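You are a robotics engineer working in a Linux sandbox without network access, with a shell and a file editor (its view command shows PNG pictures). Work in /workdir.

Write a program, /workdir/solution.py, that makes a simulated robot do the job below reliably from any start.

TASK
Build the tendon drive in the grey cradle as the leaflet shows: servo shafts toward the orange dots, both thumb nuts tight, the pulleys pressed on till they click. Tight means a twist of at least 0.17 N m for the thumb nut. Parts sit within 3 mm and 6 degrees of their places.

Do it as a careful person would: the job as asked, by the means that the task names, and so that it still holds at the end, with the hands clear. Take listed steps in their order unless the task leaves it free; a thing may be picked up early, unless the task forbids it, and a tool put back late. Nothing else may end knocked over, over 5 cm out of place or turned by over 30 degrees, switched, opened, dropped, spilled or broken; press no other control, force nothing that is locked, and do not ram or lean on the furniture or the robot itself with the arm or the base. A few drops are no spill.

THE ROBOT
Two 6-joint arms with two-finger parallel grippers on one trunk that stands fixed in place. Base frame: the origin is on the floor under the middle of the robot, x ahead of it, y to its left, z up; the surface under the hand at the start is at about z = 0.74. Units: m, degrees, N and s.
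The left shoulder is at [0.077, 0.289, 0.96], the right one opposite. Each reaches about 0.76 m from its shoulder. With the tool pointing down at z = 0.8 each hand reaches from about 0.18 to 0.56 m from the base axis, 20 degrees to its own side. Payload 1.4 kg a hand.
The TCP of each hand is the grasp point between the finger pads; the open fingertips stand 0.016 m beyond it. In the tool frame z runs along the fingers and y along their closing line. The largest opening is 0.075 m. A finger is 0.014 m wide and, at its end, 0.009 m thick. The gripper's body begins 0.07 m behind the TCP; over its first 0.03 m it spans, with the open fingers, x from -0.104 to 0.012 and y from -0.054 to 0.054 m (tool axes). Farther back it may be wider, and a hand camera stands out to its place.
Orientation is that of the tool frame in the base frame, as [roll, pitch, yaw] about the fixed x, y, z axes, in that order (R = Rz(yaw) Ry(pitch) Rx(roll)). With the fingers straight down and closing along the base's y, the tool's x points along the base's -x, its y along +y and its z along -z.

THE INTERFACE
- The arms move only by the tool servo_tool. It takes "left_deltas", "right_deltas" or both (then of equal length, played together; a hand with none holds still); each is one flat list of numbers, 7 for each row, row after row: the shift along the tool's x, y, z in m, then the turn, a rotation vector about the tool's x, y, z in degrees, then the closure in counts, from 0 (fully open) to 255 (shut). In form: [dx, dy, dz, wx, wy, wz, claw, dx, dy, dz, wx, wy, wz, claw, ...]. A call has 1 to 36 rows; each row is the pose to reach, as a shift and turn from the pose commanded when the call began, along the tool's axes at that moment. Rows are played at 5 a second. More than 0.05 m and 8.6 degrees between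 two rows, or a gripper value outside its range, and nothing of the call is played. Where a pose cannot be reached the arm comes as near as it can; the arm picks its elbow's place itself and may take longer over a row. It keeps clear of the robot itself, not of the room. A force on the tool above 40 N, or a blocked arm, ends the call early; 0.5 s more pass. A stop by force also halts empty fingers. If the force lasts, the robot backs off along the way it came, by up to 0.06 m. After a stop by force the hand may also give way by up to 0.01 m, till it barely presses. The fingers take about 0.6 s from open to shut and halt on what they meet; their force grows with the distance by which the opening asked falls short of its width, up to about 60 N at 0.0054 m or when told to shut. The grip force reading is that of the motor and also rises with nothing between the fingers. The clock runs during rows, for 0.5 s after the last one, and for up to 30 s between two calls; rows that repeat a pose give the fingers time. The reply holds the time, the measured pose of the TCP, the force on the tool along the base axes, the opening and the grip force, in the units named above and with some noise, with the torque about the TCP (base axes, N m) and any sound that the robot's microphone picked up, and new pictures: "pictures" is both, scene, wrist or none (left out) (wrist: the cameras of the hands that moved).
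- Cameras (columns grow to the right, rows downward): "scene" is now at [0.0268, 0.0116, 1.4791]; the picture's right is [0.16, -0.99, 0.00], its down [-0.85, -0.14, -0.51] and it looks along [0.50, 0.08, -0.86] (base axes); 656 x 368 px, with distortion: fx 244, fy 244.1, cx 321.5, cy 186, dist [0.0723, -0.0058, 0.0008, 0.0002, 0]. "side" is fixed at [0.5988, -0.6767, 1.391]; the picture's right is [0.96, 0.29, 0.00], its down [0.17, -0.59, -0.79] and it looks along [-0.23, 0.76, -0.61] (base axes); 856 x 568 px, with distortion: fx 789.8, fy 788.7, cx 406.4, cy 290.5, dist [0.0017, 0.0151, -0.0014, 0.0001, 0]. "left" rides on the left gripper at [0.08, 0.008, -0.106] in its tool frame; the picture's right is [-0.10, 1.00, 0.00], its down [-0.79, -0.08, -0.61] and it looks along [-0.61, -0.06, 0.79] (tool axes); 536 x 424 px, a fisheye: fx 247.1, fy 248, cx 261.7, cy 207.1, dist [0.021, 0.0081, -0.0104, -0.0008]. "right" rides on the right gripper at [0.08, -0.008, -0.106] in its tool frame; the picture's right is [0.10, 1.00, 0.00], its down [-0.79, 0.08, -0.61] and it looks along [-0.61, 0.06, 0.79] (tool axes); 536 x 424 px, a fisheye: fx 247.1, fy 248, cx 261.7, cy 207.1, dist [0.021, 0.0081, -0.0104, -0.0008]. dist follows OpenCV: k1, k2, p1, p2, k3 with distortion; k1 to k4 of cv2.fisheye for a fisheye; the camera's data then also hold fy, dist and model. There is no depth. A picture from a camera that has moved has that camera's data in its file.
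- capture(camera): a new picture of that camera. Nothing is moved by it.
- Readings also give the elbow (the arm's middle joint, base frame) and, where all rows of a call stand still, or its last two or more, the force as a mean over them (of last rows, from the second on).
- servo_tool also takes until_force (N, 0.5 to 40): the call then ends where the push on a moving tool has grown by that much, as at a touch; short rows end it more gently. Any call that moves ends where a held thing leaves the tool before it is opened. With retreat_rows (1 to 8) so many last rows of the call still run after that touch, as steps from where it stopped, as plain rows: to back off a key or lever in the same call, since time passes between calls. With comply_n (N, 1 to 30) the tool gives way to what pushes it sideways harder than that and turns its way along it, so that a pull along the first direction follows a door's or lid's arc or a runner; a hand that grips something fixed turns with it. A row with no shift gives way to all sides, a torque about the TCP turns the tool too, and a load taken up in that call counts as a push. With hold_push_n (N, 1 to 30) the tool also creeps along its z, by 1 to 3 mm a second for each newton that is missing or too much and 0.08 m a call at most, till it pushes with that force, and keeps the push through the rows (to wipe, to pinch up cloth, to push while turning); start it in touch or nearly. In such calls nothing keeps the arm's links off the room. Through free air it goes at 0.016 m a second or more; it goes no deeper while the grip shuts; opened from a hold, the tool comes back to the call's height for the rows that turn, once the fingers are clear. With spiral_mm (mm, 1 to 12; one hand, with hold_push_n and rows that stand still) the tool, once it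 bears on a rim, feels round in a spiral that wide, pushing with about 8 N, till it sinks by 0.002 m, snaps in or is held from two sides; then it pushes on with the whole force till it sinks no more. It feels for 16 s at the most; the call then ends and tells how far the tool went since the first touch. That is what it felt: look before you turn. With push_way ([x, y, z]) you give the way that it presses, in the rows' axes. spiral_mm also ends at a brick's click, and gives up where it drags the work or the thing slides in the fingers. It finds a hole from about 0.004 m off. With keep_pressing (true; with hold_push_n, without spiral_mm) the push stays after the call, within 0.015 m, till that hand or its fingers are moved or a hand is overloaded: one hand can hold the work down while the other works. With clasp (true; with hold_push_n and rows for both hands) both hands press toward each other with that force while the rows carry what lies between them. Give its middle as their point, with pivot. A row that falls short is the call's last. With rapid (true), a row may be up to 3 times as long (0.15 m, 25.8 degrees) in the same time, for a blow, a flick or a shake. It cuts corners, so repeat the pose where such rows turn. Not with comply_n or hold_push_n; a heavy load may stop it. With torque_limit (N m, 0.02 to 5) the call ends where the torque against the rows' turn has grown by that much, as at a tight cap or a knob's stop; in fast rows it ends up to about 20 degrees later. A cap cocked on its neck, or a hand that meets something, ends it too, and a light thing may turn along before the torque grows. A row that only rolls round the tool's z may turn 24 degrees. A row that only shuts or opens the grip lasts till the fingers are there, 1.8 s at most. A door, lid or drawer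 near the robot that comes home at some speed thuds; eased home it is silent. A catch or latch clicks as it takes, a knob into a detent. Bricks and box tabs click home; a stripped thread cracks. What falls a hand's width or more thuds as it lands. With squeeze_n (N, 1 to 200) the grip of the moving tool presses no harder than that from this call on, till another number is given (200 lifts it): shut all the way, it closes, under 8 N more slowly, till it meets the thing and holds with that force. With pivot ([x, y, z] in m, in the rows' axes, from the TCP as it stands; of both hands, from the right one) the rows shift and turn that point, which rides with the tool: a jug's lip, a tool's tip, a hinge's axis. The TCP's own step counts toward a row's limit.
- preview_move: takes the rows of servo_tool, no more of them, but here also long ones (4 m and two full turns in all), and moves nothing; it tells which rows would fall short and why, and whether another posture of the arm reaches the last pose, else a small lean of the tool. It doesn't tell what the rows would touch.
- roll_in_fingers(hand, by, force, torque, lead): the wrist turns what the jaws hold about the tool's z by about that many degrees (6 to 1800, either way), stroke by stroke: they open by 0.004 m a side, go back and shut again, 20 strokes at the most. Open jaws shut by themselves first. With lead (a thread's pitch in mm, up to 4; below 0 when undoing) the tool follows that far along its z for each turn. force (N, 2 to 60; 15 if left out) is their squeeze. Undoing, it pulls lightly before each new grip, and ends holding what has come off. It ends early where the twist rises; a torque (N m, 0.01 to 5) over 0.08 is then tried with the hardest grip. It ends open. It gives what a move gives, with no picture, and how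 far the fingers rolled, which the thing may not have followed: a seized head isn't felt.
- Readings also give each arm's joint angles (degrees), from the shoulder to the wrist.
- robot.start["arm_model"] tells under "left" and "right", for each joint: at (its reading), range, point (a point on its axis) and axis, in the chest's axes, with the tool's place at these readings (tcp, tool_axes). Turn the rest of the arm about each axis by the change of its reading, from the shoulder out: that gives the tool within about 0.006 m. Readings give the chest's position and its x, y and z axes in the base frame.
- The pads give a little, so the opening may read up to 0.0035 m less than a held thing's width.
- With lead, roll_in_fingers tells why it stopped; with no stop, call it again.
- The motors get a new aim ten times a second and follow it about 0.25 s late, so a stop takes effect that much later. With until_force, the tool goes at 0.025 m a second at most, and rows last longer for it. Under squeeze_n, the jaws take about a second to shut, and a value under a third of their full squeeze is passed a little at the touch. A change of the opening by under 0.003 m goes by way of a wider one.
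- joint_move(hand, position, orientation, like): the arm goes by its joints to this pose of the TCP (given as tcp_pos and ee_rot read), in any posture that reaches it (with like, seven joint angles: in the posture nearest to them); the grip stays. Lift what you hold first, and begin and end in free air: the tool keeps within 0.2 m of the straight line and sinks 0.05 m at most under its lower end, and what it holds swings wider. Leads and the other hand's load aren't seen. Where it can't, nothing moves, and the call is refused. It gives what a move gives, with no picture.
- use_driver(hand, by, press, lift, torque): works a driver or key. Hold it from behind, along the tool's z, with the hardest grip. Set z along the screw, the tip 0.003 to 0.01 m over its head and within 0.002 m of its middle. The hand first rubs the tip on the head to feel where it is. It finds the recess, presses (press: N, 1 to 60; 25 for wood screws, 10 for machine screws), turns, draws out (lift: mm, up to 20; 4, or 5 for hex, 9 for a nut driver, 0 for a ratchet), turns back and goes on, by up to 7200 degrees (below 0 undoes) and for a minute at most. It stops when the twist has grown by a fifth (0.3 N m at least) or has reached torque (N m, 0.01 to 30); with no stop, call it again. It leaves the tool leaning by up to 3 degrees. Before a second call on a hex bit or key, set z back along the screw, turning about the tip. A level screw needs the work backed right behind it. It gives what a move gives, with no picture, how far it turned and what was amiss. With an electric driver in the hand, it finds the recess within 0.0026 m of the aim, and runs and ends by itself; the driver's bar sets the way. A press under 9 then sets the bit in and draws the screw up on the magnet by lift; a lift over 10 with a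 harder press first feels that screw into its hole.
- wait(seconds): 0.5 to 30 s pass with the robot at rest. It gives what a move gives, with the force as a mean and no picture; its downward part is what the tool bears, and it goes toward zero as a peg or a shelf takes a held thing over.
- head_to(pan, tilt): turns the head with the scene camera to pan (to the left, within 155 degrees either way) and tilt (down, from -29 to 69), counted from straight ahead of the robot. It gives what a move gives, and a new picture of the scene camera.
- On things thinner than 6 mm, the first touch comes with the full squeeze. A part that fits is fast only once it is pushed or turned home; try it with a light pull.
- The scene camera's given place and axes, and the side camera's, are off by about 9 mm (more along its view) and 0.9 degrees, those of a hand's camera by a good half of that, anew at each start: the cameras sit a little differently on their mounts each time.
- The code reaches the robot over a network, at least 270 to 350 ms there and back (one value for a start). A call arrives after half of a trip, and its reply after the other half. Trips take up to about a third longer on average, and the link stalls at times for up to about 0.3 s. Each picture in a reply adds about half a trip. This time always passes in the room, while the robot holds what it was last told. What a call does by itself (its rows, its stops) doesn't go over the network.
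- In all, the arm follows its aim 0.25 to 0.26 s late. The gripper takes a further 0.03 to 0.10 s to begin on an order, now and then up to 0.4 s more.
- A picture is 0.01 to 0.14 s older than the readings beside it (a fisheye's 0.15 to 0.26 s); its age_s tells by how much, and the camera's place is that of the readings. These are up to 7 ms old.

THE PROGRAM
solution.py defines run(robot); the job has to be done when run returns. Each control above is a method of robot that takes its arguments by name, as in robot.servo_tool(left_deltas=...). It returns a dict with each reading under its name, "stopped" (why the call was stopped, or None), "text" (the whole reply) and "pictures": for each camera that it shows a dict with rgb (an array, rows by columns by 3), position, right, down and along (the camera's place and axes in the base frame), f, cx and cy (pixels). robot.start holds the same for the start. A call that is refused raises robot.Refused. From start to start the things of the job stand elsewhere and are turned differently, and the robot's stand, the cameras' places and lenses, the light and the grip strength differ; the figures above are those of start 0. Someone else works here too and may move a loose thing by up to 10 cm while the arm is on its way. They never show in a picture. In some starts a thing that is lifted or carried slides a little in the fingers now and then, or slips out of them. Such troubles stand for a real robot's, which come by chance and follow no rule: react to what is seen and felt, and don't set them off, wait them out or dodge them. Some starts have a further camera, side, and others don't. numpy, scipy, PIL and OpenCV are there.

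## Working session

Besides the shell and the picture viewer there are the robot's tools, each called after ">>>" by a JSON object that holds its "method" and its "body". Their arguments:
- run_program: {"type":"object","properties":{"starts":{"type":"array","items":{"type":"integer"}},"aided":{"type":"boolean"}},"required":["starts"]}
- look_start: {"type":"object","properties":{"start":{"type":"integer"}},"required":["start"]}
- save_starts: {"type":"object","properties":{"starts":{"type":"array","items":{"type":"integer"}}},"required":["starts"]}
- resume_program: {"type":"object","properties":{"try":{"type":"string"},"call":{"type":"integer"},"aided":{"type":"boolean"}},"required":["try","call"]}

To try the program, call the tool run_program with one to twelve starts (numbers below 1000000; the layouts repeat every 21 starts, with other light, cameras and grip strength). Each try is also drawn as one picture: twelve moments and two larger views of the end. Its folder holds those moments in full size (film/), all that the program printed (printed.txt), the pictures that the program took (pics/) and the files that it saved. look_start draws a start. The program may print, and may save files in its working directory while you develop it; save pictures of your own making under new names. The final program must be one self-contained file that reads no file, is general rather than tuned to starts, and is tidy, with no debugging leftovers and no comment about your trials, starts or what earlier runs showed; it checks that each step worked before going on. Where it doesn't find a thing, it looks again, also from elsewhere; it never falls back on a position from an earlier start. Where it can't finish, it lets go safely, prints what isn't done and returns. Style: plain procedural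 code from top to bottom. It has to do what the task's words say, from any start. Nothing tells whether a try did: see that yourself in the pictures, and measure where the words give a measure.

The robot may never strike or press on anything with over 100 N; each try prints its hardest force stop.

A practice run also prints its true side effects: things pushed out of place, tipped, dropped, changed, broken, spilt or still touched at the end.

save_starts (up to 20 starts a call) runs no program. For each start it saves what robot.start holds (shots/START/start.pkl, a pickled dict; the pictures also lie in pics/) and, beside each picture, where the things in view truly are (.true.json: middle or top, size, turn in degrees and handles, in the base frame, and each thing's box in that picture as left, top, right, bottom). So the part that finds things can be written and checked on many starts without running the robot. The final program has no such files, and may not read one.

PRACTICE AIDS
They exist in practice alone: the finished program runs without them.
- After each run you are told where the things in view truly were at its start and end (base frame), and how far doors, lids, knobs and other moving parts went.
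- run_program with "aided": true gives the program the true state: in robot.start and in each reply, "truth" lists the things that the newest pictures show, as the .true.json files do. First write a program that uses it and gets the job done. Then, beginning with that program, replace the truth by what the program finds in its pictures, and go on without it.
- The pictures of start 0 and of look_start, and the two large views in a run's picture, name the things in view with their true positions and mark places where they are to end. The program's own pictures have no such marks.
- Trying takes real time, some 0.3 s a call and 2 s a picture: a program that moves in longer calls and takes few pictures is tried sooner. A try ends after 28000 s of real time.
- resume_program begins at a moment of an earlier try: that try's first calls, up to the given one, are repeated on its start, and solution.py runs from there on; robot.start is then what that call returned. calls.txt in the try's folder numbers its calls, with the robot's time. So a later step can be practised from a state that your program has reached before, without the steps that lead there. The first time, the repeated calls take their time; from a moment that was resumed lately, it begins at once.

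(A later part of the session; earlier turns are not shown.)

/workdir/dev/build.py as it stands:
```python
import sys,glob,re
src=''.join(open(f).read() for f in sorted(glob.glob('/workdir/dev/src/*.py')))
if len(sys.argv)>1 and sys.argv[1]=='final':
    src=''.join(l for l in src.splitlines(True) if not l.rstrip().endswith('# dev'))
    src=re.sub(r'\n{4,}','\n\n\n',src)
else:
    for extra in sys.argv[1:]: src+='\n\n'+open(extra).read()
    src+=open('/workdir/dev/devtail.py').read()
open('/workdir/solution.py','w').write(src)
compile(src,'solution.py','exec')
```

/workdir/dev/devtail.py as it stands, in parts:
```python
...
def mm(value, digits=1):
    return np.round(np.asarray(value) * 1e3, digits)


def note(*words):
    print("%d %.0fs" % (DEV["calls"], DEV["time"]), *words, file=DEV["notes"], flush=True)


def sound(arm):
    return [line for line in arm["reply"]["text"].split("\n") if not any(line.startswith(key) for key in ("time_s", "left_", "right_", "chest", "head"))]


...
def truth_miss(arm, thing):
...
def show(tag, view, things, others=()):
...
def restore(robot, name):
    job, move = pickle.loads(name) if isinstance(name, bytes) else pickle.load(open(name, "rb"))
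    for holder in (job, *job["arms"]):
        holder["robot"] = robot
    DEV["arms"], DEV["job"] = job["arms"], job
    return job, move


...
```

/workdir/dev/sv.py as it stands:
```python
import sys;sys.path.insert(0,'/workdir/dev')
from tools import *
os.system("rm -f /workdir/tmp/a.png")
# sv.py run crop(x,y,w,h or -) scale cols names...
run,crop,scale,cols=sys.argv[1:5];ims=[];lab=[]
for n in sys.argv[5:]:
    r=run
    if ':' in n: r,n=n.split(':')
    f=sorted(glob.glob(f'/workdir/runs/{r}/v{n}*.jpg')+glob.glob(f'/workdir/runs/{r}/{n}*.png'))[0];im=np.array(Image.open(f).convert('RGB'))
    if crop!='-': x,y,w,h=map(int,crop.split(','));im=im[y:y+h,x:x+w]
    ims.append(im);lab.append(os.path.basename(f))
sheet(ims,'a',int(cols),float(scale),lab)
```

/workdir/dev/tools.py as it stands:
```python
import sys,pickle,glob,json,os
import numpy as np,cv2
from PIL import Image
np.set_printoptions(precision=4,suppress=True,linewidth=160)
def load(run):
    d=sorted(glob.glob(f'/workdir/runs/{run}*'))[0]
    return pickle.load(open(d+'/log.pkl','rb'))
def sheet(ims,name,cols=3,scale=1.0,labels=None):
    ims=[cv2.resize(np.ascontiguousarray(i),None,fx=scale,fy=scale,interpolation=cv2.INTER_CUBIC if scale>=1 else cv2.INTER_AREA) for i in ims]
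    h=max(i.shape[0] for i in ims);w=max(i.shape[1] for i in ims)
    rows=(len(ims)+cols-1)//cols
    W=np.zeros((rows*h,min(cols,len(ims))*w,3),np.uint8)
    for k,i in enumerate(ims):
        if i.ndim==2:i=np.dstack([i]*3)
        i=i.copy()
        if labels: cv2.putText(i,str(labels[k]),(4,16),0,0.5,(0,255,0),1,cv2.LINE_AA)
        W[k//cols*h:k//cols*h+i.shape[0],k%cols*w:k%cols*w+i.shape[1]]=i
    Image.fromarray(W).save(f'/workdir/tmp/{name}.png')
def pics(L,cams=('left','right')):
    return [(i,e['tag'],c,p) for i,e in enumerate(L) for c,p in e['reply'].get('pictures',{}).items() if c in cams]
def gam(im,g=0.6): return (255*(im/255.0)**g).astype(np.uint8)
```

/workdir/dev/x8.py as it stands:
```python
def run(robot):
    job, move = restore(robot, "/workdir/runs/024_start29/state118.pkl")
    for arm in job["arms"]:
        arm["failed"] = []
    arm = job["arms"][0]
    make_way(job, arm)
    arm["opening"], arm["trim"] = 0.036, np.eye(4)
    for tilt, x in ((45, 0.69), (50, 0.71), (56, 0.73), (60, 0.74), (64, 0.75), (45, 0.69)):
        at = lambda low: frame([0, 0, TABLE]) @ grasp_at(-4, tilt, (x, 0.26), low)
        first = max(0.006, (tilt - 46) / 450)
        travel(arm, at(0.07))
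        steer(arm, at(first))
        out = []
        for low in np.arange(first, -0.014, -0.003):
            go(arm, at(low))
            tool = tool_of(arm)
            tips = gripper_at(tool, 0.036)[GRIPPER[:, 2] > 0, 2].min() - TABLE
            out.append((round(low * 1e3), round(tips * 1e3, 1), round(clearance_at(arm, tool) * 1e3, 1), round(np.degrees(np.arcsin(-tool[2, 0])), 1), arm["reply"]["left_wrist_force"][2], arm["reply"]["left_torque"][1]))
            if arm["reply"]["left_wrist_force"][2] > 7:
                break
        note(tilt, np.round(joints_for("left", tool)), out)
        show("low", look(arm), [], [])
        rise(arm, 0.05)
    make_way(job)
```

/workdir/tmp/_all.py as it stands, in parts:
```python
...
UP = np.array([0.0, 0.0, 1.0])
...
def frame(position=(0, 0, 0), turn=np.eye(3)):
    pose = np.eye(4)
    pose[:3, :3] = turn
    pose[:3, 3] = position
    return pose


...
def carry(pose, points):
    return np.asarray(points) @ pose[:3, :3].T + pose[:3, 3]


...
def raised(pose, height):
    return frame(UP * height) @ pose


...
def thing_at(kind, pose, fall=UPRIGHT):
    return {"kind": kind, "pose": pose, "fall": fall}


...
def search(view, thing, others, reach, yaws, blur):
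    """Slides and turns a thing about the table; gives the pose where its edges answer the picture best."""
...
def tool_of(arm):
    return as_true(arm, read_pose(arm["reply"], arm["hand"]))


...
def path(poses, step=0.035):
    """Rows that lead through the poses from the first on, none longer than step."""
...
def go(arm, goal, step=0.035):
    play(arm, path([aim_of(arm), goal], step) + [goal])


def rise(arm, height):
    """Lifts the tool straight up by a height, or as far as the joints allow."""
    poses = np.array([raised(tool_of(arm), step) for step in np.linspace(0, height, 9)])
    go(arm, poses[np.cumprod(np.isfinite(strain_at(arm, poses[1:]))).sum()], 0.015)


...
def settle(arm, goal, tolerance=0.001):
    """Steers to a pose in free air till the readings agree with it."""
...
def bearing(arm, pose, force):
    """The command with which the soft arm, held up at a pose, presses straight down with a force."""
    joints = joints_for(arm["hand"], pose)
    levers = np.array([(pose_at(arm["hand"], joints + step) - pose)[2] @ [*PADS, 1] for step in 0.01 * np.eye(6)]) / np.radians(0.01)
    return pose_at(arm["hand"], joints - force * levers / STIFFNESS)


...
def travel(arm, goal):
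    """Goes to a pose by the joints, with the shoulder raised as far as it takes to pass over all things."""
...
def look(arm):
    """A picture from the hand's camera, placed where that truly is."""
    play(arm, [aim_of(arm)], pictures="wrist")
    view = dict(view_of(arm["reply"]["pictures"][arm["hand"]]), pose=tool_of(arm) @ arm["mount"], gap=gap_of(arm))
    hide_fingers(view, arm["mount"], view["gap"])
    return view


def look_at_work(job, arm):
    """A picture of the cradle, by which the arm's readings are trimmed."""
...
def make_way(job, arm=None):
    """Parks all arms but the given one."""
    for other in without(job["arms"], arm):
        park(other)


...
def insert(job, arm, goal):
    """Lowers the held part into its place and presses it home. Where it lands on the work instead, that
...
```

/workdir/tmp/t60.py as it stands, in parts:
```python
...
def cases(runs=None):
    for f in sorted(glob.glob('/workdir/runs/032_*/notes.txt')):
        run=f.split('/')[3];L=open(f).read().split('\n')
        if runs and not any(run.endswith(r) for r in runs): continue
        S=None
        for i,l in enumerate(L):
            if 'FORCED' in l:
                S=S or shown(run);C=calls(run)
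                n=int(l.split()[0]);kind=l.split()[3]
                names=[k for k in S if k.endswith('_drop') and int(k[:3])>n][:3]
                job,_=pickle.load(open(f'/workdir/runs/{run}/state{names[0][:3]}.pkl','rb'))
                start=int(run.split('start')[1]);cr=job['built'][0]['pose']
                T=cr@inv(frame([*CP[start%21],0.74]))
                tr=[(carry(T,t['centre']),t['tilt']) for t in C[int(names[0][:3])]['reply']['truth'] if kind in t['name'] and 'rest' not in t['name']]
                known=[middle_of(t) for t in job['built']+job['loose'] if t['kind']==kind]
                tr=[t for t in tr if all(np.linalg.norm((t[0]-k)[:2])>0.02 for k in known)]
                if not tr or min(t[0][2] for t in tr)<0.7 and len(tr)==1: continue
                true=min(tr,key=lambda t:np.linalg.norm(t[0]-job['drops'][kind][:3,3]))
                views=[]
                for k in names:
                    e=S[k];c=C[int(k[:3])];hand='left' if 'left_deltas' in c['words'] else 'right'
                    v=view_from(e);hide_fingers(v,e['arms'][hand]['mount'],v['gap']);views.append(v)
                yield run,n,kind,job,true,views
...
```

View /workdir/tmp/a.png

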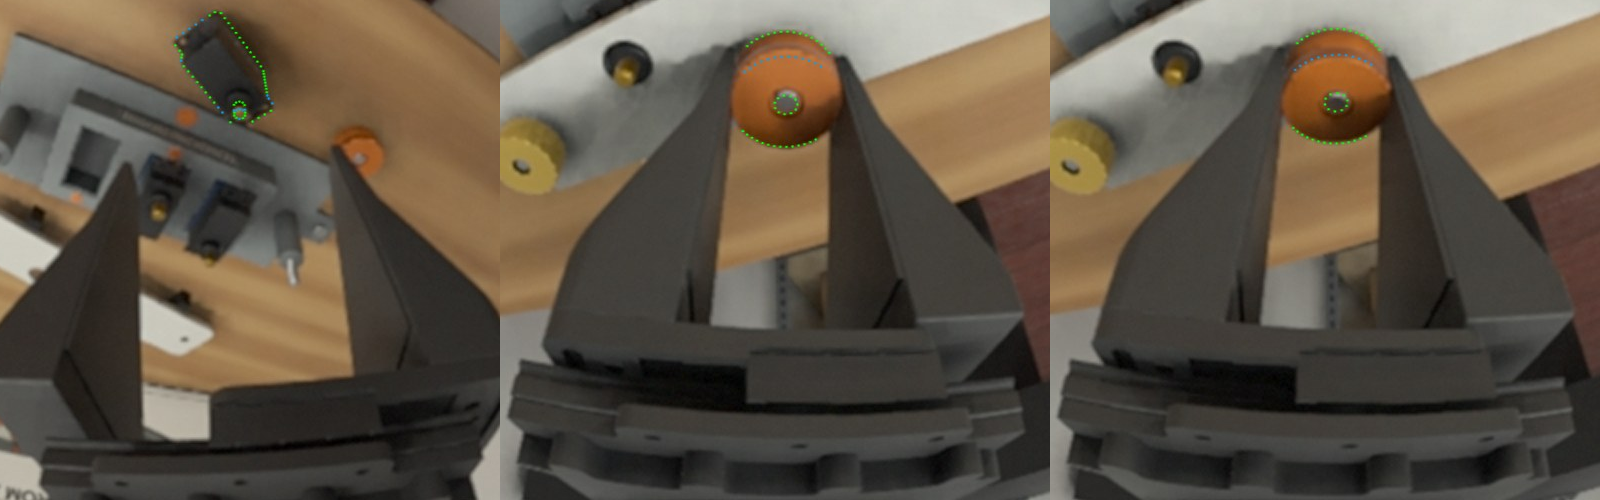

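```bash
cd /workdir; echo "inspect shares <0.66:"; for d in runs/02[4-9]_* runs/03[0-3]_*; do grep -H -A1 -E "inspect 0\.([0-5]|6[0-2])" $d/notes.txt | grep -v "^--" | cut -c1-130 | sed 's#runs/##;s#/notes.txt##' | paste - - | awk '{print}' | cut -c1-190; done | grep -v -E "^03[23]_start(126|129|131|133|135|137|139|141|142|145|146)" | head -50
```

```text
inspect shares <0.66:
024_start35:180 413s   inspect 0.35 [-7.2 21.  -0. ] 90 (0, 0, 0)	024_start35-180 413s SETBACK the servo is not where it was
024_start35:193 443s   inspect 0.37 [-17.2  15.5 -15.6] 119 (90, 0, 0)	024_start35-193 443s SETBACK the servo is not where it was
024_start35:255 586s   inspect 0.62 [  5.5   1.1 -15.6] 98 (90, 0, 0)	024_start35-255 586s MOVE servo(90,0,0) [445. 226.] 1 left tilt -20e width 54.0 -> None [668. 168.] 90 cost 2.2
026_start56:584 1208s   inspect 0.49 [22.4 -0.8  3.9] 128 (0, 90, 0)	026_start56-584 1208s SETBACK the nut is not where it was
026_start56:593 1238s   inspect 0.48 [19.4 -0.5  3.9] 128 (0, 90, 0)	026_start56-593 1238s SETBACK the nut is not where it was
026_start56:602 1267s   inspect 0.48 [21.2 -0.3  3.9] 128 (0, 90, 0)	026_start56-602 1267s SETBACK the nut is not where it was
026_start56:611 1296s   inspect 0.49 [30.9 22.5  3.9] 120 (0, 90, 0)	026_start56-611 1296s SETBACK the nut is not where it was
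026_start56:620 1325s   inspect 0.41 [34.1 16.8  3.9] 133 (0, 90, 0)	026_start56-620 1325s SETBACK the nut is not where it was
026_start58:56 152s   inspect 0.62 [-0.7 -0.2  0. ] 5 (0, 0, 0)	026_start58-56 152s MOVE servo [551. 219.] 76 left tilt 10 width 19.6 -> 2 [481.  33.] -1 cost 6.8
028_start66:481 1209s   inspect 0.22 [ -5.1 -37.1   3.9] 90 (0, 90, 0)	028_start66-481 1209s SETBACK the nut is not where it was
028_start66:492 1257s   inspect 0.3 [45.1 31.4  3.9] 106 (0, 90, 0)	028_start66-492 1257s SETBACK the nut is not where it was
028_start66:503 1301s   inspect 0.61 [ 3.2  2.8 -0. ] 0 (0, 0, 0)	028_start66-503 1301s MOVE nut [ 702. -159.] 0 right tilt 45 width 24.4 -> None [ 384. -184.] -40 cost 17.5
028_start66:529 1388s   inspect 0.23 [ -9.1 -39.2   3.9] 90 (0, 90, 0)	028_start66-529 1388s SETBACK the nut is not where it was
028_start66:539 1428s   inspect 0.62 [42.5  7.2 -3.3] 180 (0, 180, 0)	028_start66-539 1428s MOVE nut(0,180,0) [ 917. -102.] -180 left tilt -32 width 24.4 -> None [376.   8.] 180 cost in
028_start66:548 1493s   inspect 0.61 [26.  18.4  3.9] 107 (0, 90, 0)	028_start66-548 1493s MOVE nut(0,90,0) [893. -93.] 120 left tilt -32 width 24.4 -> None [383.   8.] 0 cost inf
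028_start66:571 1600s   inspect 0.22 [ -5.7 -39.1   3.9] 90 (0, 90, 0)	028_start66-571 1600s SETBACK the nut is not where it was
028_start66:581 1635s   inspect 0.56 [37.4  7.4  3.9] 96 (0, 90, 0)	028_start66-581 1635s MOVE nut(0,90,0) [902. -99.] 154 left tilt -32 width 24.4 -> None [383.   8.] 0 cost inf
028_start66:591 1683s   inspect 0.14 [  8.9 -18.8   0. ] 0 (0, 0, 0)	028_start66-591 1683s SETBACK the nut is not where it was
028_start71:26 94s   inspect 0.62 [-0.2  5.6  0. ] 1 (0, 0, 0)	028_start71-26 94s MOVE servo [543. 209.] -108 left tilt 30 width 19.6 -> 1 [545.   2.] -180 cost 3.3
028_start77:26 98s   inspect 0.44 [ -0.4 -34.5  -6.4] 156 (0, -156, 0)	028_start77-26 98s SETBACK the servo is not where it was
028_start77:34 128s   inspect 0.42 [ -0.6 -34.7  -6.4] 156 (0, -156, 0)	028_start77-34 128s SETBACK the servo is not where it was
028_start77:42 157s   inspect 0.44 [ -0.8 -34.8  -6.4] 156 (0, -156, 0)	028_start77-42 157s SETBACK the servo is not where it was
028_start77:50 184s   inspect 0.41 [  1.9 -30.8   0.1] 75 (0, -75, 0)	028_start77-50 184s SETBACK the servo is not where it was
028_start77:58 212s   inspect 0.41 [ -0.6 -35.1  -6.4] 156 (0, -156, 0)	028_start77-58 212s SETBACK the servo is not where it was
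028_start77:66 240s   inspect 0.42 [ -0.5 -35.   -6.4] 156 (0, -156, 0)	028_start77-66 240s SETBACK the servo is not where it was
028_start77:74 268s   inspect 0.42 [ -0.6 -35.1  -6.4] 156 (0, -156, 0)	028_start77-74 268s SETBACK the servo is not where it was
029_start10:421 1120s   inspect 0.39 [14.2 -1.   5.6] 113 (0, 90, 0)	029_start10-421 1120s SETBACK the nut is not where it was
029_start13:55 168s   inspect 0.58 [-8.8  1.1  6.3] 121 (0, 90, 0)	029_start13-55 168s MOVE pulley(0,90,0) [422. 209.] 91 left tilt -26 width 28.1 -> None [481. 295.] -40 cost 7.4
029_start13:315 984s   inspect 0.55 [-3.3 -1.1  5.6] 121 (0, 90, 0)	029_start13-315 984s SETBACK the nut is not where it was
029_start13:328 1047s   inspect 0.56 [ 0.5 -4.6  0. ] 180 (0, 90, 0)	029_start13-328 1047s MOVE nut(0,90,0) [ 444. -230.] 83 right tilt -26 width 24.4 -> None [288. 231.] 90 cost 2.4
029_start5:125 414s   inspect 0.59 [ 0.1 -1.4 -0. ] 0 (0, 90, 0)	029_start5-125 414s MOVE pulley(0,90,0) [ 445. -210.] -90 right tilt -26 width 28.1 -> None [ 544. -217.] 80 cost 2
029_start5:232 701s   inspect 0.54 [-5.5 -0.2  6.3] 122 (0, 90, 0)	029_start5-232 701s SETBACK the pulley is not where it was
029_start5:240 723s   inspect 0.54 [-5.9 -0.4  6.3] 122 (0, 90, 0)	029_start5-240 723s SETBACK the pulley is not where it was
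029_start5:394 1184s   inspect 0.27 [ 3.9 -8.3  0. ] 0 (0, 0, 0)	029_start5-394 1184s SETBACK the nut is not where it was
030_start96:120 282s   inspect 0.62 [1.7 3.2 0. ] 1 (0, 0, 0)	030_start96-120 282s MOVE servo [386.  11.] 61 left tilt 15 width 19.6 -> 2 [493.  30.] -1 cost 7.2
031_start105:362 894s   inspect 0.0 [ 3.2 -0.1  5.6] 170 (0, 90, 0)	031_start105-362 894s SETBACK the nut is not where it was
031_start105:370 942s   inspect 0.0 [32.  -2.5  5.6] 177 (0, 90, 0)	031_start105-370 942s SETBACK the nut is not where it was
031_start115:106 258s   inspect 0.58 [-0.9 -0.2 -0. ] 1 (0, 0, 0)	031_start115-106 258s MOVE servo [356. 143.] 62 left tilt -0 width 19.6 -> 2 [437. 177.] -1 cost 5.7
031_start121:55 156s   inspect 0.62 [-4.   0.5  0. ] 1 (0, 0, 0)	031_start121-55 156s MOVE servo [551. 220.] 76 left tilt 10 width 19.6 -> 2 [480.  32.] -1 cost 6.7
032_start136:84 226s   inspect 0.54 [ 2.1 -0.5  0. ] 2 (0, 0, 0)	032_start136-84 226s SETBACK the servo is not where it was
032_start136:92 253s   inspect 0.55 [ 2.  -0.8 -0. ] 2 (0, 0, 0)	032_start136-92 253s MOVE servo [359. 141.] 61 left tilt -0 width 19.6 -> 0 [437. 100.] -1 cost 5.7
033_start136:89 227s   inspect 0.52 [ 2.  -1.1 -0. ] 2 (0, 0, 0)	033_start136-89 227s SETBACK the servo is not where it was
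033_start136:97 251s   inspect 0.54 [ 2.1 -0.9  0. ] 3 (0, 0, 0)	033_start136-97 251s SETBACK the servo is not where it was
```

```bash
cd /workdir; cat > tmp/t66.py <<'EOF'
import glob,re
for f in sorted(glob.glob('/workdir/runs/03[0-3]_*/notes.txt')):
    L=open(f).read().split('\n');on=False;seq=[];out=[]
    for l in L:
        if 'CHECKPOINT pulley' in l or 'CHECKPOINT end' in l:
            on=True
            if seq: out.append(' '.join(seq))
            seq=[]
        if not on: continue
        m=re.search(r'(landed|pressed|hard|stuck) \[([^\]]*)\].*F \[([^\]]*)\] ?(click)?',l)
        if m:
            z=float(m[2].split()[2]);F=float(m[3].split(',')[2])
            if m[1] in('pressed','hard'): seq.append('%s%.0f/%.0fN%s'%(m[1][0],z,F,'!' if m[4] else ''))
        m=re.search(r'MOVE pulley.* (left|right) tilt (\S+) .*-> (\S+)',l)
        if m: seq=[m[1][0]+m[2]+'>'+m[3]]
    out=[o for o in out if 'N' in o]
    if out: print(f.split('/')[3],' | '.join(out))
EOF
python3 tmp/t66.py
```

```text
030_start101 l-0>1 p-4/17N! | r20>0 p-3/15N! | r30>2 p2/17N p-5/15N!
030_start102 r-0>1 p-2/15N! | r30>2 p-4/16N! | r45>None | l-0>0 p1/17N!
030_start104 l-0>1 p3/18N p-4/14N! | l-0>2 p-3/17N p1/17N p3/18N p3/19N p2/17N p2/18N p2/18N p3/18N p2/18N p2/18N p2/18N p2/20N | l-0>2 p-4/16N | p-5/14N p4/17N p2/18N p3/20N p2/19N p2/18N p3/18N p3/18N p2/18N p3/20N p2/17N p3/19N | l-0>2 p-2/17N p2/17N | p-4/15N p0/17N! | l-0>0 p-5/14N!
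030_start85 r20>0 p-3/16N! | r30>1 p-4/16N! | r35>None | l-0>2 p-2/16N!
030_start86 r-0>0 p-4/15N! | l-0>2 p-4/15N! | r15>1 p-2/16N!
030_start90 l-0>1 p4/19N p3/18N p-3/15N | p-3/16N! | l-0>2 p-2/16N! | l25>0 p-3/15N!
030_start91 r-0>0 p-4/16N! | r-0>1 p-7/13N! | r20>2 p-4/16N!
030_start92 r30>0 p-3/17N! | l30>2 p-3/17N! | r30>1 p4/18N p-4/15N!
030_start96 r-0>0 p-3/17N! | r-0>1 p-3/17N! | l-0>2 p-4/15N!
030_start98 r-0>0 p-6/16N! | r-0>1 p-6/15N! | r25>2 p1/17N p2/19N p-0/18N p-6/16N!
031_start104 l-0>1 p-3/15N! | l-0>2 p-3/16N! | l-0>0 p-4/15N!
031_start105 r-0>0 p-2/15N! | r25>2 p-3/15N! | r50>None | l10>1 p5/18N p-3/16N!
031_start109 l20>1 p-6/16N! | r25>0 p-3/16N! | r55>None | l-0>2 p-4/15N!
031_start110 l-0>2 p-2/17N! | r-0>0 p5/18N p-2/16N! | r25>1 p-1/18N!
031_start114 l10>1 p3/18N p-3/16N! | r25>0 p1/17N p-2/14N! | l55>None | l-0>2 p-3/16N!
031_start115 l-0>1 p6/19N p-2/16N! | l10>0 p-0/18N! | l25>2 p6/19N p-3/14N!
031_start118 r-0>0 p-4/15N! | l-0>2 p-2/17N! | r10>1 p-3/14N!
031_start120 r-0>1 p-3/17N! | r-0>0 p-4/16N! | r20>2 p-4/16N!
031_start121 r-0>0 p-5/15N! | r-0>1 p-6/15N! | r30>2 p-7/15N!
031_start124 r-0>0 p-4/16N! | l5>2 p-1/17N! | l10>1 p-1/17N!
031_start95 l-0>1 p-1/16N! | l-0>2 p-2/17N! | l25>0 p-2/17N!
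033_start133 r43>None | r-26>None | r-0>0 p-3/16N! | l52>None | r2>1 p5/18N p3/18N p2/18N h-8/25N p1/17N p3/16N p3/18N h-2/27N p3/18N p4/19N p3/17N h-1/28N p3/17N p3/17N p3/19N h-2/27N | r-0>1 p-2/16N!
033_start87 r-0>1 p3/18N p1/17N p-2/18N h-6/26N
```

```bash
cd /workdir; for r in 030_start104 030_start90; do echo == $r; sed -n '/CHECKPOINT pulley/,$p' runs/$r/notes.txt | grep -B7 -A4 -E "pressed \[[^]]* -[0-9.]+\].*\] $" | grep -E "gripped|load|landed|pressed|stuck|check" | cut -c1-170 | head -42; done
```

```text
== 030_start104
540 1074s     load [0.61, 0.61, 0.6, 0.26] [-0.4 -0.1 -1.9] [-0. -0. -0.] gap 26.6 ERR [ 0.  -1.  -0.4] true [11. 37. 80.] tilt 1
542 1077s     load [0.43, 0.46, 0.41, 0.3] [-0.4  0.  -2.1] [ 0. -0.  0.] gap 26.6 ERR [ 0.1 -0.4 -1.2] true [ 9. 39. 62.] tilt 0
548 1086s     landed [-0.6 -1.1  4.1] [-0.2 -0.1 -0.1] F [3.2, -1.8, 2.9] 
549 1089s     pressed [-2.  -3.1 -3.1] [-0.7 -1.2 -0.2] F [2.1, 0.6, 16.7] 
551 1093s     load [0.23, 0.28] [-2.9  0.1 -0. ] [-0.  -0.1 -0. ] gap 26.6 ERR [0.2 1.7 4.5] true [10. 39. 50.] tilt 1
551 1093s     stuck [-0.5 -0.3  5.5] [-0.4 -0.6  0. ] F [-0.5, 1.1, -0.2] 
677 1324s     load [0.63, 0.56, 0.64, 0.24] [-0.1 -0.1 -0.6] [0. 0. 0.] gap 26.6 ERR [-0.  -0.2  0.3] true [11. 37. 81.] tilt 1
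679 1328s     load [0.49, 0.47, 0.49, 0.18] [-0.1 -0.  -0.6] [ 0. -0.  0.] gap 26.6 ERR [0.4 0.3 0.4] true [ 8. 38. 61.] tilt 0
685 1337s     landed [ 0.2 -1.2  5.7] [ 0.1 -0.2  0. ] F [0.9, -0.1, 1.2] 
686 1340s     pressed [-2.1 -2.5 -3.6] [-0.7 -1.  -0.1] F [2.0, -0.2, 15.5] 
688 1344s     load [0.2, 0.33] [ 0.2 -0.  -6. ] [ 0. -0.  0.] gap 26.6 ERR [ 0.4 -0.7 -0.2] true [ 9. 39. 49.] tilt 1
688 1344s     stuck [-0.7  0.2 -0.2] [-0.5 -0.6  0.3] F [-2.8, 1.4, -0.1] 
710 1385s     load [0.58, 0.58, 0.43, 0.27] [-0.1 -0.1 -0.4] [-0. -0. -0.] gap 26.6 ERR [-0.4 -1.8 -2. ] true [11. 38. 86.] tilt 0
712 1389s     load [0.43, 0.44, 0.33, 0.26] [-0.1 -0.  -0.6] [ 0. -0. -0.] gap 26.6 ERR [-0.4 -1.  -2.6] true [10. 39. 64.] tilt 0
718 1398s     landed [-0.6 -0.5  3.8] [-0.  -0.2 -0.1] F [-0.7, 0.2, 2.9] 
719 1401s     pressed [-2.8 -3.4 -4.9] [-0.6 -1.  -0.2] F [0.3, -0.2, 14.3] 
721 1405s     load [0.23, 0.28] [-3.4  0.1 -0. ] [ 0. -0. -0.] gap 26.6 ERR [1.1 1.6 3.5] true [ 9. 39. 51.] tilt 1
721 1405s     stuck [-0.7 -0.8  5.5] [-0.6 -0.7  0. ] F [-1.2, 1.2, -0.5] 
843 1630s     load [0.61, 0.39, 0.6, 0.22] [ 0.1 -0.   0.4] [-0.  0.  0.] gap 26.8 ERR [ 0.3 -0.2  0.8] true [10. 36. 81.] tilt 1
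845 1633s     load [0.46, 0.41, 0.44, 0.2] [0.1 0.  0.3] [ 0. -0. -0.] gap 26.8 ERR [0.2 0.7 1. ] true [ 8. 37. 60.] tilt 0
851 1642s     landed [-1.2  0.3  1.9] [-0.2  0.1 -0.2] F [-0.4, 0.9, 1.6] 
852 1646s     pressed [-2.6 -1.7 -1.6] [-0.5 -0.9 -0.3] F [0.7, 0.4, 17.2] 
854 1649s     load [0.23, 0.29] [ 1.5 -0.1 -6. ] [ 0. -0. -0.] gap 26.8 ERR [ 0.4 -1.3 -1.1] true [ 9. 39. 50.] tilt 1
854 1649s     stuck [-0.3  1.1  5.9] [-0.3 -0.3  0.3] F [-2.2, 1.4, -0.5] 
883 1704s     load [0.61, 0.59, 0.6, 0.27] [0.1 0.  0.6] [ 0. -0. -0.] gap 26.7 ERR [-0.1 -0.8 -0.4] true [12. 37. 86.] tilt 2
885 1707s     load [0.45, 0.46, 0.36, 0.24] [0.1 0.  0.5] [ 0. -0.  0.] gap 26.7 ERR [-0.5 -0.8 -0.6] true [10. 39. 62.] tilt 1
888 1712s     landed [-1.2 -0.4  1.9] [-0.3 -0.3  0. ] F [2.2, -1.6, 1.4] 
889 1715s     pressed [-2.9 -3.  -3.7] [-0.9 -1.1 -0.3] F [-0.2, 0.9, 15.4] 
891 1718s     load [0.22, 0.29] [ 0.7 -0.  -6. ] [ 0.  0. -0.] gap 26.7 ERR [ 0.3 -1.5 -1.8] true [ 9. 39. 50.] tilt 1
891 1718s     stuck [-0.7  0.1  5.2] [-0.6 -0.7  0. ] F [1.0, -0.4, 1.0] 
== 030_start90
540 1030s     pressed [ 1.3 -0.9  2.8] [-0.1 -0.1  0. ] F [-0.7, 1.5, 18.3] 
542 1033s     load [0.78, 0.59] [ 0.6 -0.1  0. ] [ 0.1  0.  -0. ] gap 26.8 ERR [-0.6 -0.   0.1] true [-7. -1. 55.] tilt 1
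542 1033s     stuck [ 2.5 -1.   6.1] [-0.3 -0.   0.2] F [0.8, 0.5, 1.6] 
546 1039s     landed [-0.7  0.5  2.7] [-0.  -0.2  0.1] F [0.0, 0.9, 0.8] 
547 1042s     pressed [-0.3  1.  -2.6] [ 0.2 -0.4  0. ] F [-1.1, 1.6, 15.3] 
549 1045s     load [0.47, 0.72] [ 0.3 -0.1 -6. ] [ 0.1 -0.  -0. ] gap 26.8 ERR [-0.7  0.3 -0.6] true [-9.  0. 49.] tilt 1
549 1045s     stuck [ 0.3  0.3 -0.6] [-0.  -0.3 -0.1] F [0.9, 1.7, 0.2] 
```

```bash
cd /workdir; cat runs/031_start1*/notes.txt | grep -E "pressed.*click" | cut -c1-120 | head -40; cat dev/x9.py | head -40
```

```text
520 1043s     pressed [-0.9 -0.7 -2.8] [-0.2 -0.2 -0.3] F [2.2, -1.5, 15.4] click
563 1138s     pressed [-1.9 -3.  -2.6] [-0.6 -1.2 -0.4] F [-0.4, 0.4, 15.6] click
594 1200s     pressed [-1.3 -1.7 -4.5] [-0.5 -0.4 -0.2] F [-1.3, 1.7, 14.6] click
570 1301s     pressed [-1.  -1.3 -2.5] [-0.3 -0.2 -0. ] F [-2.0, -2.0, 15.4] click
604 1370s     pressed [-1.5 -2.3 -3. ] [0.2 0.5 0.1] F [0.5, 0.2, 15.3] click
669 1550s     pressed [-0.7  0.7 -2.8] [-0.5 -0.1 -0. ] F [-0.4, -0.6, 15.6] click
725 1478s     pressed [-0.4  0.8 -6. ] [-0.2 -0.  -0.2] F [-0.1, 0.3, 15.8] click
756 1541s     pressed [-1.2 -3.9 -3.4] [ 0.3  0.8 -0.3] F [-2.5, -2.0, 15.8] click
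817 1701s     pressed [-1.9 -1.  -4.2] [-0.5 -0.2 -0. ] F [-0.4, -0.2, 14.9] click
476 935s     pressed [-1.8 -0.5 -2.4] [-0.2 -0.4  0. ] F [2.1, -1.0, 16.9] click
521 1021s     pressed [-0.7 -2.1 -2.5] [-0.2 -0.9 -0. ] F [-1.5, -0.4, 15.6] click
555 1087s     pressed [-1.1 -4.2 -1.4] [ 0.2  0.8 -0.1] F [-5.8, -3.0, 17.6] click
533 1078s     pressed [-1.6  1.3 -3. ] [-0.3  0.4  0.1] F [-2.0, 1.3, 15.9] click
572 1161s     pressed [-2.3 -1.5 -2.5] [ 0.3 -0.1  0.1] F [1.4, 1.0, 14.2] click
631 1334s     pressed [-1.5  0.7 -3.3] [ 0.5 -0.2 -0.1] F [-0.4, -0.4, 16.3] click
575 1156s     pressed [-0.3  2.2 -2.2] [ 0.2 -0.5  0.4] F [-0.5, 0.2, 15.5] click
606 1216s     pressed [-1.7  2.4 -0.5] [-0.1  0.5 -0.1] F [2.0, -0.3, 18.5] click
647 1295s     pressed [-0.9  1.9 -3.2] [ 0.3  0.  -0.1] F [-1.1, -0.8, 14.2] click
643 1266s     pressed [-2.1  0.8 -4.4] [ 0.2 -0.4  0.2] F [0.5, 1.1, 15.2] click
678 1336s     pressed [-1.6 -0.5 -2.4] [-0.5 -0.3  0.2] F [1.4, -2.3, 16.8] click
713 1404s     pressed [-1.9 -0.8 -2.7] [0.4 0.2 0.2] F [-3.8, -5.2, 14.5] click
472 930s     pressed [-0.9 -1.  -2.9] [-0.2 -0.3  0.1] F [1.0, 0.3, 16.6] click
504 998s     pressed [-1.4 -0.6 -3.7] [-0.4 -0.2  0.2] F [0.4, -0.2, 15.8] click
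539 1067s     pressed [-1.6 -2.2 -3.8] [ 0.1  0.5 -0.1] F [0.9, 1.3, 15.6] click
515 1108s     pressed [-1.2 -0.1 -5. ] [ 0.1 -0.3  0.1] F [2.6, 0.6, 15.4] click
548 1179s     pressed [-2.9  2.  -5.5] [ 0.3 -0.7  0.2] F [-0.4, 0.2, 15.2] click
580 1251s     pressed [-1.3 -1.8 -6.7] [ 0.2  0.4 -0.1] F [3.5, 3.4, 14.7] click
500 946s     pressed [-1.3 -0.2 -3.5] [ 0.5 -0.2  0.2] F [-3.0, -4.2, 15.6] click
531 1007s     pressed [-1.6  2.1 -1.3] [ 0.1  0.6 -0.1] F [0.2, 1.0, 17.0] click
558 1060s     pressed [-1.7  1.2 -1. ] [-0.4  0.3  0. ] F [-0.3, 1.0, 16.6] click
plain_install = install
NUT_MOVES = []


def install(job, move):
    plain_install(job, move)
    if move["thing"]["kind"] == "nut":
        NUT_MOVES.append(move)
        if len(NUT_MOVES) == 2:
            for move in NUT_MOVES:
                arm = move["arm"]
                make_way(job, arm)
                begin = raised(move["goal"] @ move["grasp"], 0.003)
                arm["opening"] = move["width"] + 0.01
                arm["trim"] = np.eye(4)
                travel(arm, raised(begin, 0.04))
                look_at_work(job, arm)
                settle(arm, begin)
                grip(arm, 200)
                start, out = aim_of(arm), []
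                for angle in range(0, 50, 4):
                    play(arm, [spun(start, move["goal"][:3, 3], -angle)] * 3)
                    out.append((angle, arm["reply"][arm["hand"] + "_torque"][2], true_yaw(arm, move["goal"][:3, 3])))
                    if out[-1][1] > 0.42:
                        break
                note("RETEST", out)
                let_go(arm, move["width"] + LOOSE)
```

```bash
cd /workdir; grep -l restore dev/*.py; cat dev/embed.py; grep -n -A22 restore dev/x8.py | head -60; sed -n '606,610p' runs/033_start87/calls.txt | cut -c1-150; ls runs/033_start87/*.pkl | tail -5
```

```text
dev/devtail.py
dev/x1.py
dev/x2.py
dev/x3.py
dev/x4.py
dev/x5.py
dev/x6.py
dev/x7.py
dev/x8.py
import sys,zlib,base64
b=open(sys.argv[1],'rb').read()
open('/workdir/tmp/state.py','w').write('import zlib,base64\nSTATE=zlib.decompress(base64.b64decode(%r))\n'%base64.b64encode(zlib.compress(b,9)))
2:    job, move = restore(robot, "/workdir/runs/024_start29/state118.pkl")
3-    for arm in job["arms"]:
4-        arm["failed"] = []
5-    arm = job["arms"][0]
6-    make_way(job, arm)
7-    arm["opening"], arm["trim"] = 0.036, np.eye(4)
8-    for tilt, x in ((45, 0.69), (50, 0.71), (56, 0.73), (60, 0.74), (64, 0.75), (45, 0.69)):
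9-        at = lambda low: frame([0, 0, TABLE]) @ grasp_at(-4, tilt, (x, 0.26), low)
10-        first = max(0.006, (tilt - 46) / 450)
11-        travel(arm, at(0.07))
12-        steer(arm, at(first))
13-        out = []
14-        for low in np.arange(first, -0.014, -0.003):
15-            go(arm, at(low))
16-            tool = tool_of(arm)
17-            tips = gripper_at(tool, 0.036)[GRIPPER[:, 2] > 0, 2].min() - TABLE
18-            out.append((round(low * 1e3), round(tips * 1e3, 1), round(clearance_at(arm, tool) * 1e3, 1), round(np.degrees(np.arcsin(-tool[2, 0])), 1), arm["reply"]["left_wrist_force"][2], arm["reply"]["left_torque"][1]))
19-            if arm["reply"]["left_wrist_force"][2] > 7:
20-                break
21-        note(tilt, np.round(joints_for("left", tool)), out)
22-        show("low", look(arm), [], [])
23-        rise(arm, 0.05)
24-    make_way(job)
606 1327.0 s servo_tool
607 1331.7 s servo_tool
608 1332.7 s joint_move
609 1337.6 s servo_tool
610 1342.2 s servo_tool
runs/033_start87/state396.pkl
runs/033_start87/state413.pkl
runs/033_start87/state549.pkl
runs/033_start87/state565.pkl
runs/033_start87/state608.pkl
```

```bash
cd /workdir; cat > dev/x12.py <<'EOF'
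def run(robot):
    job, _ = restore(robot, "/workdir/runs/033_start87/state608.pkl")
    move = job["begun"]
    arm, goal = move["arm"], move["goal"]
    make_way(job, arm)
    arm["opening"], arm["trim"] = 0.003, np.eye(4)
    tool = goal @ move["grasp"]
    tool = frame(carry(goal, UP * 0.0141) - carry(tool, [0.004, 0, 0.016])) @ tool
    travel(arm, raised(tool, 0.03))
    look_at_work(job, arm)
    settle(arm, raised(tool, 0.006))
    for force in (3, 8, 12, 16, 20, 24, 28, 32):
        go(arm, bearing(arm, tool, force), 0.005)
        view = look(arm)
        note(force, arm["clicked"], mm((tool_of(arm) - tool)[:3, 3]), arm["reply"][arm["hand"] + "_wrist_force"], truth_miss(arm, thing_at("pulley", goal)), sound(arm)[1:2])
        show("press", view, [], [])
        if arm["clicked"]:
            break
    rise(arm, 0.03)
    look(arm)
    note(truth_miss(arm, thing_at("pulley", goal)))
EOF
python3 dev/build.py dev/x12.py
```

```text
(no output)
```

>>> {"method": "resume_program", "body": {"try": "033_start87", "call": 608, "aided": true}}

```text
start 87: the program ran to its end; ended at 1366 s after 22 calls; force stops 0; side effects: wh nut0 on the floor; wh pulley0 is still touched; picture: runs/034_start87/film.png
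truly, at the start (base frame, m): servo middle [0.388, -0.043, 0.765], turned 63.0 degrees; servo middle [0.469, 0.207, 0.765], turned 120.0 degrees; servo middle [0.393, 0.048, 0.765], turned 85.0 degrees; clamp plate middle [0.584, -0.053, 0.756], turned -103.0 degrees; thumb nut middle [0.676, -0.105, 0.746], turned -77.0 degrees; thumb nut middle [0.695, -0.004, 0.746], turned -34.0 degrees; tendon pulley middle [0.468, -0.169, 0.747], turned 13.0 degrees; tendon pulley middle [0.702, -0.167, 0.747], turned 69.0 degrees; tendon pulley middle [0.569, 0.125, 0.747], turned 1.0 degrees; plate rest middle [0.584, -0.053, 0.747], turned -103.0 degrees
truly, at the end (base frame, m): servo middle [0.486, -0.038, 0.771], turned -90.0 degrees; servo middle [0.486, 0.038, 0.771], turned -90.0 degrees; servo middle [0.486, 0.0, 0.771], turned 90.0 degrees; clamp plate middle [0.486, 0.0, 0.785], turned -90.0 degrees; thumb nut middle [0.279, 0.074, 0.006], turned -53.0 degrees; thumb nut middle [0.498, -0.13, 0.747], turned -32.0 degrees; tendon pulley middle [0.476, 0.0, 0.796], turned -135.0 degrees; tendon pulley middle [0.702, -0.167, 0.747], turned 69.0 degrees; tendon pulley middle [0.569, 0.125, 0.747], turned 1.0 degrees; plate rest middle [0.585, -0.053, 0.747], turned -103.0 degrees; leaflet middle [0.859, 0.058, 0.873], turned -89.0 degrees
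<run_path>.Setback: the right arm did not get there: stopped in row 4 (right hand): the arm was blocked (hand on something outside); the commanded pos
calls 22 sim 1365.6 real 36 cpu 3
```

```bash
cd /workdir; cat runs/034*/notes.txt | cut -c1-250
```

```text
3 1336s     work 0.91 [-0.2 -1.1 -0.6] [ 0.   0.1 -0.1]
7 1342s     settled 4 [-4.  -1.3 -1.5] 0.71
9 1345s 3 False [-3.5 -2.   1. ] [0.6, 0.0, 4.1] ERR [0. 0. 0.] true [-10.   0.  49.] tilt 0 []
11 1348s 8 False [-3.6 -2.6 -0.2] [-2.4, -2.6, 8.4] ERR [0. 0. 0.] true [-10.   0.  49.] tilt 0 []
13 1351s 12 False [-4.4 -2.4 -1.1] [-3.1, -1.8, 12.7] ERR [0. 0. 0.] true [-10.   0.  49.] tilt 0 []
15 1354s 16 False [-4.4 -3.  -1.8] [0.3, 0.8, 17.4] ERR [0. 0. 0.] true [-10.   0.  49.] tilt 0 []
17 1358s 20 False [-5.2 -2.8 -2.2] [-2.0, -0.8, 21.4] ERR [0. 0. 0.] true [-10.   0.  49.] tilt 0 []
19 1361s 24 False [-6.9 -4.4 -4.6] [-2.2, -0.9, 24.7] ERR [0. 0. 0.] true [-10.   0.  49.] tilt 0 []
21 1364s 28 False [-8.6 -5.6 -9.6] [-0.9, 1.0, 27.6] ERR [0. 0. 0.] true [-10.   0.  49.] tilt 0 []
22 1366s     SHORT 147.6 21.5 ['stops so far: 1', 'stopped in row 4 (right hand): the arm was blocked (hand on something outside); the commanded pose is now the measured one']
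22 1366s Traceback (most recent call last):
  File "solution.py", line 1781, in run
    real_run(Logged(robot))
    ~~~~~~~~^^^^^^^^^^^^^^^
  File "solution.py", line 1654, in run
    go(arm, bearing(arm, tool, force), 0.005)
    ~~^^^^^^^^^^^^^^^^^^^^^^^^^^^^^^^^^^^^^^^
  File "solution.py", line 863, in go
    play(arm, path([aim_of(arm), goal], step) + [goal])
    ~~~~^^^^^^^^^^^^^^^^^^^^^^^^^^^^^^^^^^^^^^^^^^^^^^^
  File "solution.py", line 846, in play
    raise Setback(f"the {hand} arm did not get there: {reply['stopped'] or 'out of reach'}")
<run_path>.Setback: the right arm did not get there: stopped in row 4 (right hand): the arm was blocked (hand on something outside); the commanded pose is now the measured one
```

```bash
cd /workdir; python3 - <<'EOF'
import pickle
L=pickle.load(open('runs/033_start87/log.pkl','rb'))
for e in L:
    if 'call' in e:
        t=[l for l in e['reply']['text'].split('\n') if 'sound' in l.lower() or 'micro' in l.lower() or 'snap' in l or 'click' in l]
        if t: print(e['call'],t)
EOF
python3 dev/sv.py 034_start87 - 0.45 3 009 017 021
```

```text
(no output)
```

View /workdir/tmp/a.png

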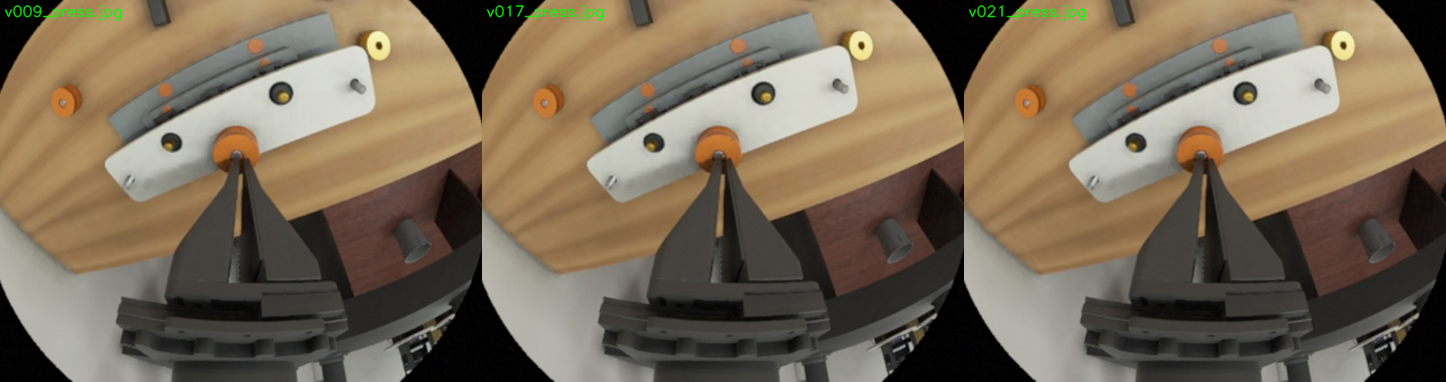

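```bash
cd /workdir; cat > tmp/t67.py <<'EOF'
import glob,re,pickle,numpy as np,sys
sys.path.insert(0,'/workdir/dev')
CP={0:(.436,0),1:(.486,.05),2:(.436,0),3:(.486,0),4:(.486,.05),5:(.436,0),6:(.385,.15),7:(.436,0),8:(.536,0),9:(.486,.05),10:(.436,.15),11:(.486,.15),12:(.486,0),13:(.385,.05),14:(.486,0),15:(.436,.05),16:(.486,0),17:(.436,.10),18:(.385,.10),19:(.385,.05),20:(.436,.10)}
rows=[]
for d in sorted(glob.glob('/workdir/runs/03[013]_*')):
    N=open(d+'/notes.txt').read()
    if 'MOVE pulley' not in N: continue
    s=int(d.split('start')[1]);C={e['call']:e for e in pickle.load(open(d+'/log.pkl','rb')) if 'call' in e}
    on=False
    for l in N.split('\n'):
        on|='CHECKPOINT pulley' in l
        m=re.search(r'MOVE pulley.*-> (\d)',l)
        if m: place=int(m[1])
        m=re.match(r'(\d+) \S+ +(pressed|hard) \[([^\]]*)\].*F \[([^\]]*)\] ?(click)?',l)
        if on and m and (float(m[3].split()[2])<-0.9 or m[5]):
            n=int(m[1]);goal=np.array([*CP[s%21],0.747])+[0.01*(1,-1,1)[place],0.038*(place-1),0]
            for k in range(n,n+8):
                T=[t for t in C.get(k,{}).get('reply',{}).get('truth',[]) if t['name']=='tendon pulley' and np.linalg.norm((np.array(t['centre'])-goal)[:2])<0.008]
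                if T: break
            else: continue
            t=T[0];rows.append((bool(m[5]),d[14:],n,place,np.round((np.array(t['centre'])-goal)*1e3).tolist(),t['yaw'],t['tilt'],m[4]))
pickle.dump(rows,open('/tmp/press.pkl','wb'))
for r in rows:
    if not r[0]: print(r)
ok=[r for r in rows if r[0]];print(len(ok))
from collections import Counter
print(Counter(r[4][2] for r in ok),Counter(r[6] for r in ok))
y=np.radians([r[5] for r in ok]);print([(n,round(abs(np.exp(1j*n*y).mean()),2)) for n in range(1,45) if abs(np.exp(1j*n*y).mean())>0.25])
print(Counter((r[4][0],r[4][1]) for r in ok))
print([l for l in C[n]['reply']['text'].split('\n')][-3:], T)
EOF
python3 tmp/t67.py; grep -h -i -r "snap" runs/031_start104/*.txt | head -3; python3 - <<'EOF'
import pickle
L=pickle.load(open('/workdir/runs/031_start104/log.pkl','rb'))
for e in L:
    if 'call' in e and 'snap' in e['reply']['text']: print(e['call'],[l for l in e['reply']['text'].split('\n') if 'snap' in l])
EOF
```

```text
(False, '030_start104', 549, 2, [0.0, 1.0, 50.0], 66.0, 1, '2.1, 0.6, 16.7')
(False, '030_start104', 686, 2, [-1.0, 0.0, 49.0], 56.0, 1, '2.0, -0.2, 15.5')
(False, '030_start104', 719, 2, [-1.0, 1.0, 49.0], 56.0, 1, '0.3, -0.2, 14.3')
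(False, '030_start104', 852, 2, [-1.0, 1.0, 50.0], 28.0, 1, '0.7, 0.4, 17.2')
(False, '030_start104', 889, 2, [-1.0, 1.0, 49.0], 28.0, 1, '-0.2, 0.9, 15.4')
(False, '030_start90', 547, 1, [1.0, 0.0, 49.0], -30.0, 1, '-1.1, 1.6, 15.3')
(False, '033_start133', 860, 1, [0.0, 2.0, 51.0], -163.0, 15, '-0.7, -0.7, 24.8')
(False, '033_start133', 888, 1, [0.0, 2.0, 51.0], -163.0, 15, '-1.3, 0.1, 26.9')
(False, '033_start133', 916, 1, [0.0, 1.0, 51.0], -163.0, 14, '0.9, 0.4, 27.9')
(False, '033_start133', 946, 1, [0.0, 2.0, 51.0], -163.0, 14, '-0.4, -1.4, 27.0')
(False, '033_start87', 595, 1, [-1.0, 0.0, 49.0], -134.0, 3, '0.3, -0.2, 17.7')
(False, '033_start87', 596, 1, [-1.0, 0.0, 49.0], -134.0, 3, '-2.7, -1.7, 25.8')
(False, '033_start87', 629, 1, [0.0, -1.0, 51.0], -133.0, 8, '-6.7, -3.8, 16.3')
(False, '033_start87', 630, 1, [0.0, -1.0, 51.0], -133.0, 8, '-2.9, -1.6, 25.9')
65
Counter({49.0: 65}) Counter({0: 56, 1: 4, 2: 3, 3: 2})
[(16, np.float64(0.29))]
Counter({(0.0, 0.0): 46, (1.0, 0.0): 9, (0.0, 1.0): 8, (1.0, 1.0): 2})
['chest position: [-0.0004, 0.0001, 0.96]', 'chest axes: [[1.0, 0.0, 0.0005], [0.0, 1.0, 0.0001], [-0.0005, -0.0001, 1.0]]', 'head pan, tilt: [0.1, 56.1]'] [{'name': 'tendon pulley', 'centre': [0.476, -0.001, 0.798], 'size': [0.028, 0.028, 0.014], 'yaw': -133.0, 'tilt': 8, 'foot_top_z': [0.789, 0.807]}]
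520 ['heard: snap']
563 ['heard: snap']
594 ['heard: snap']
```

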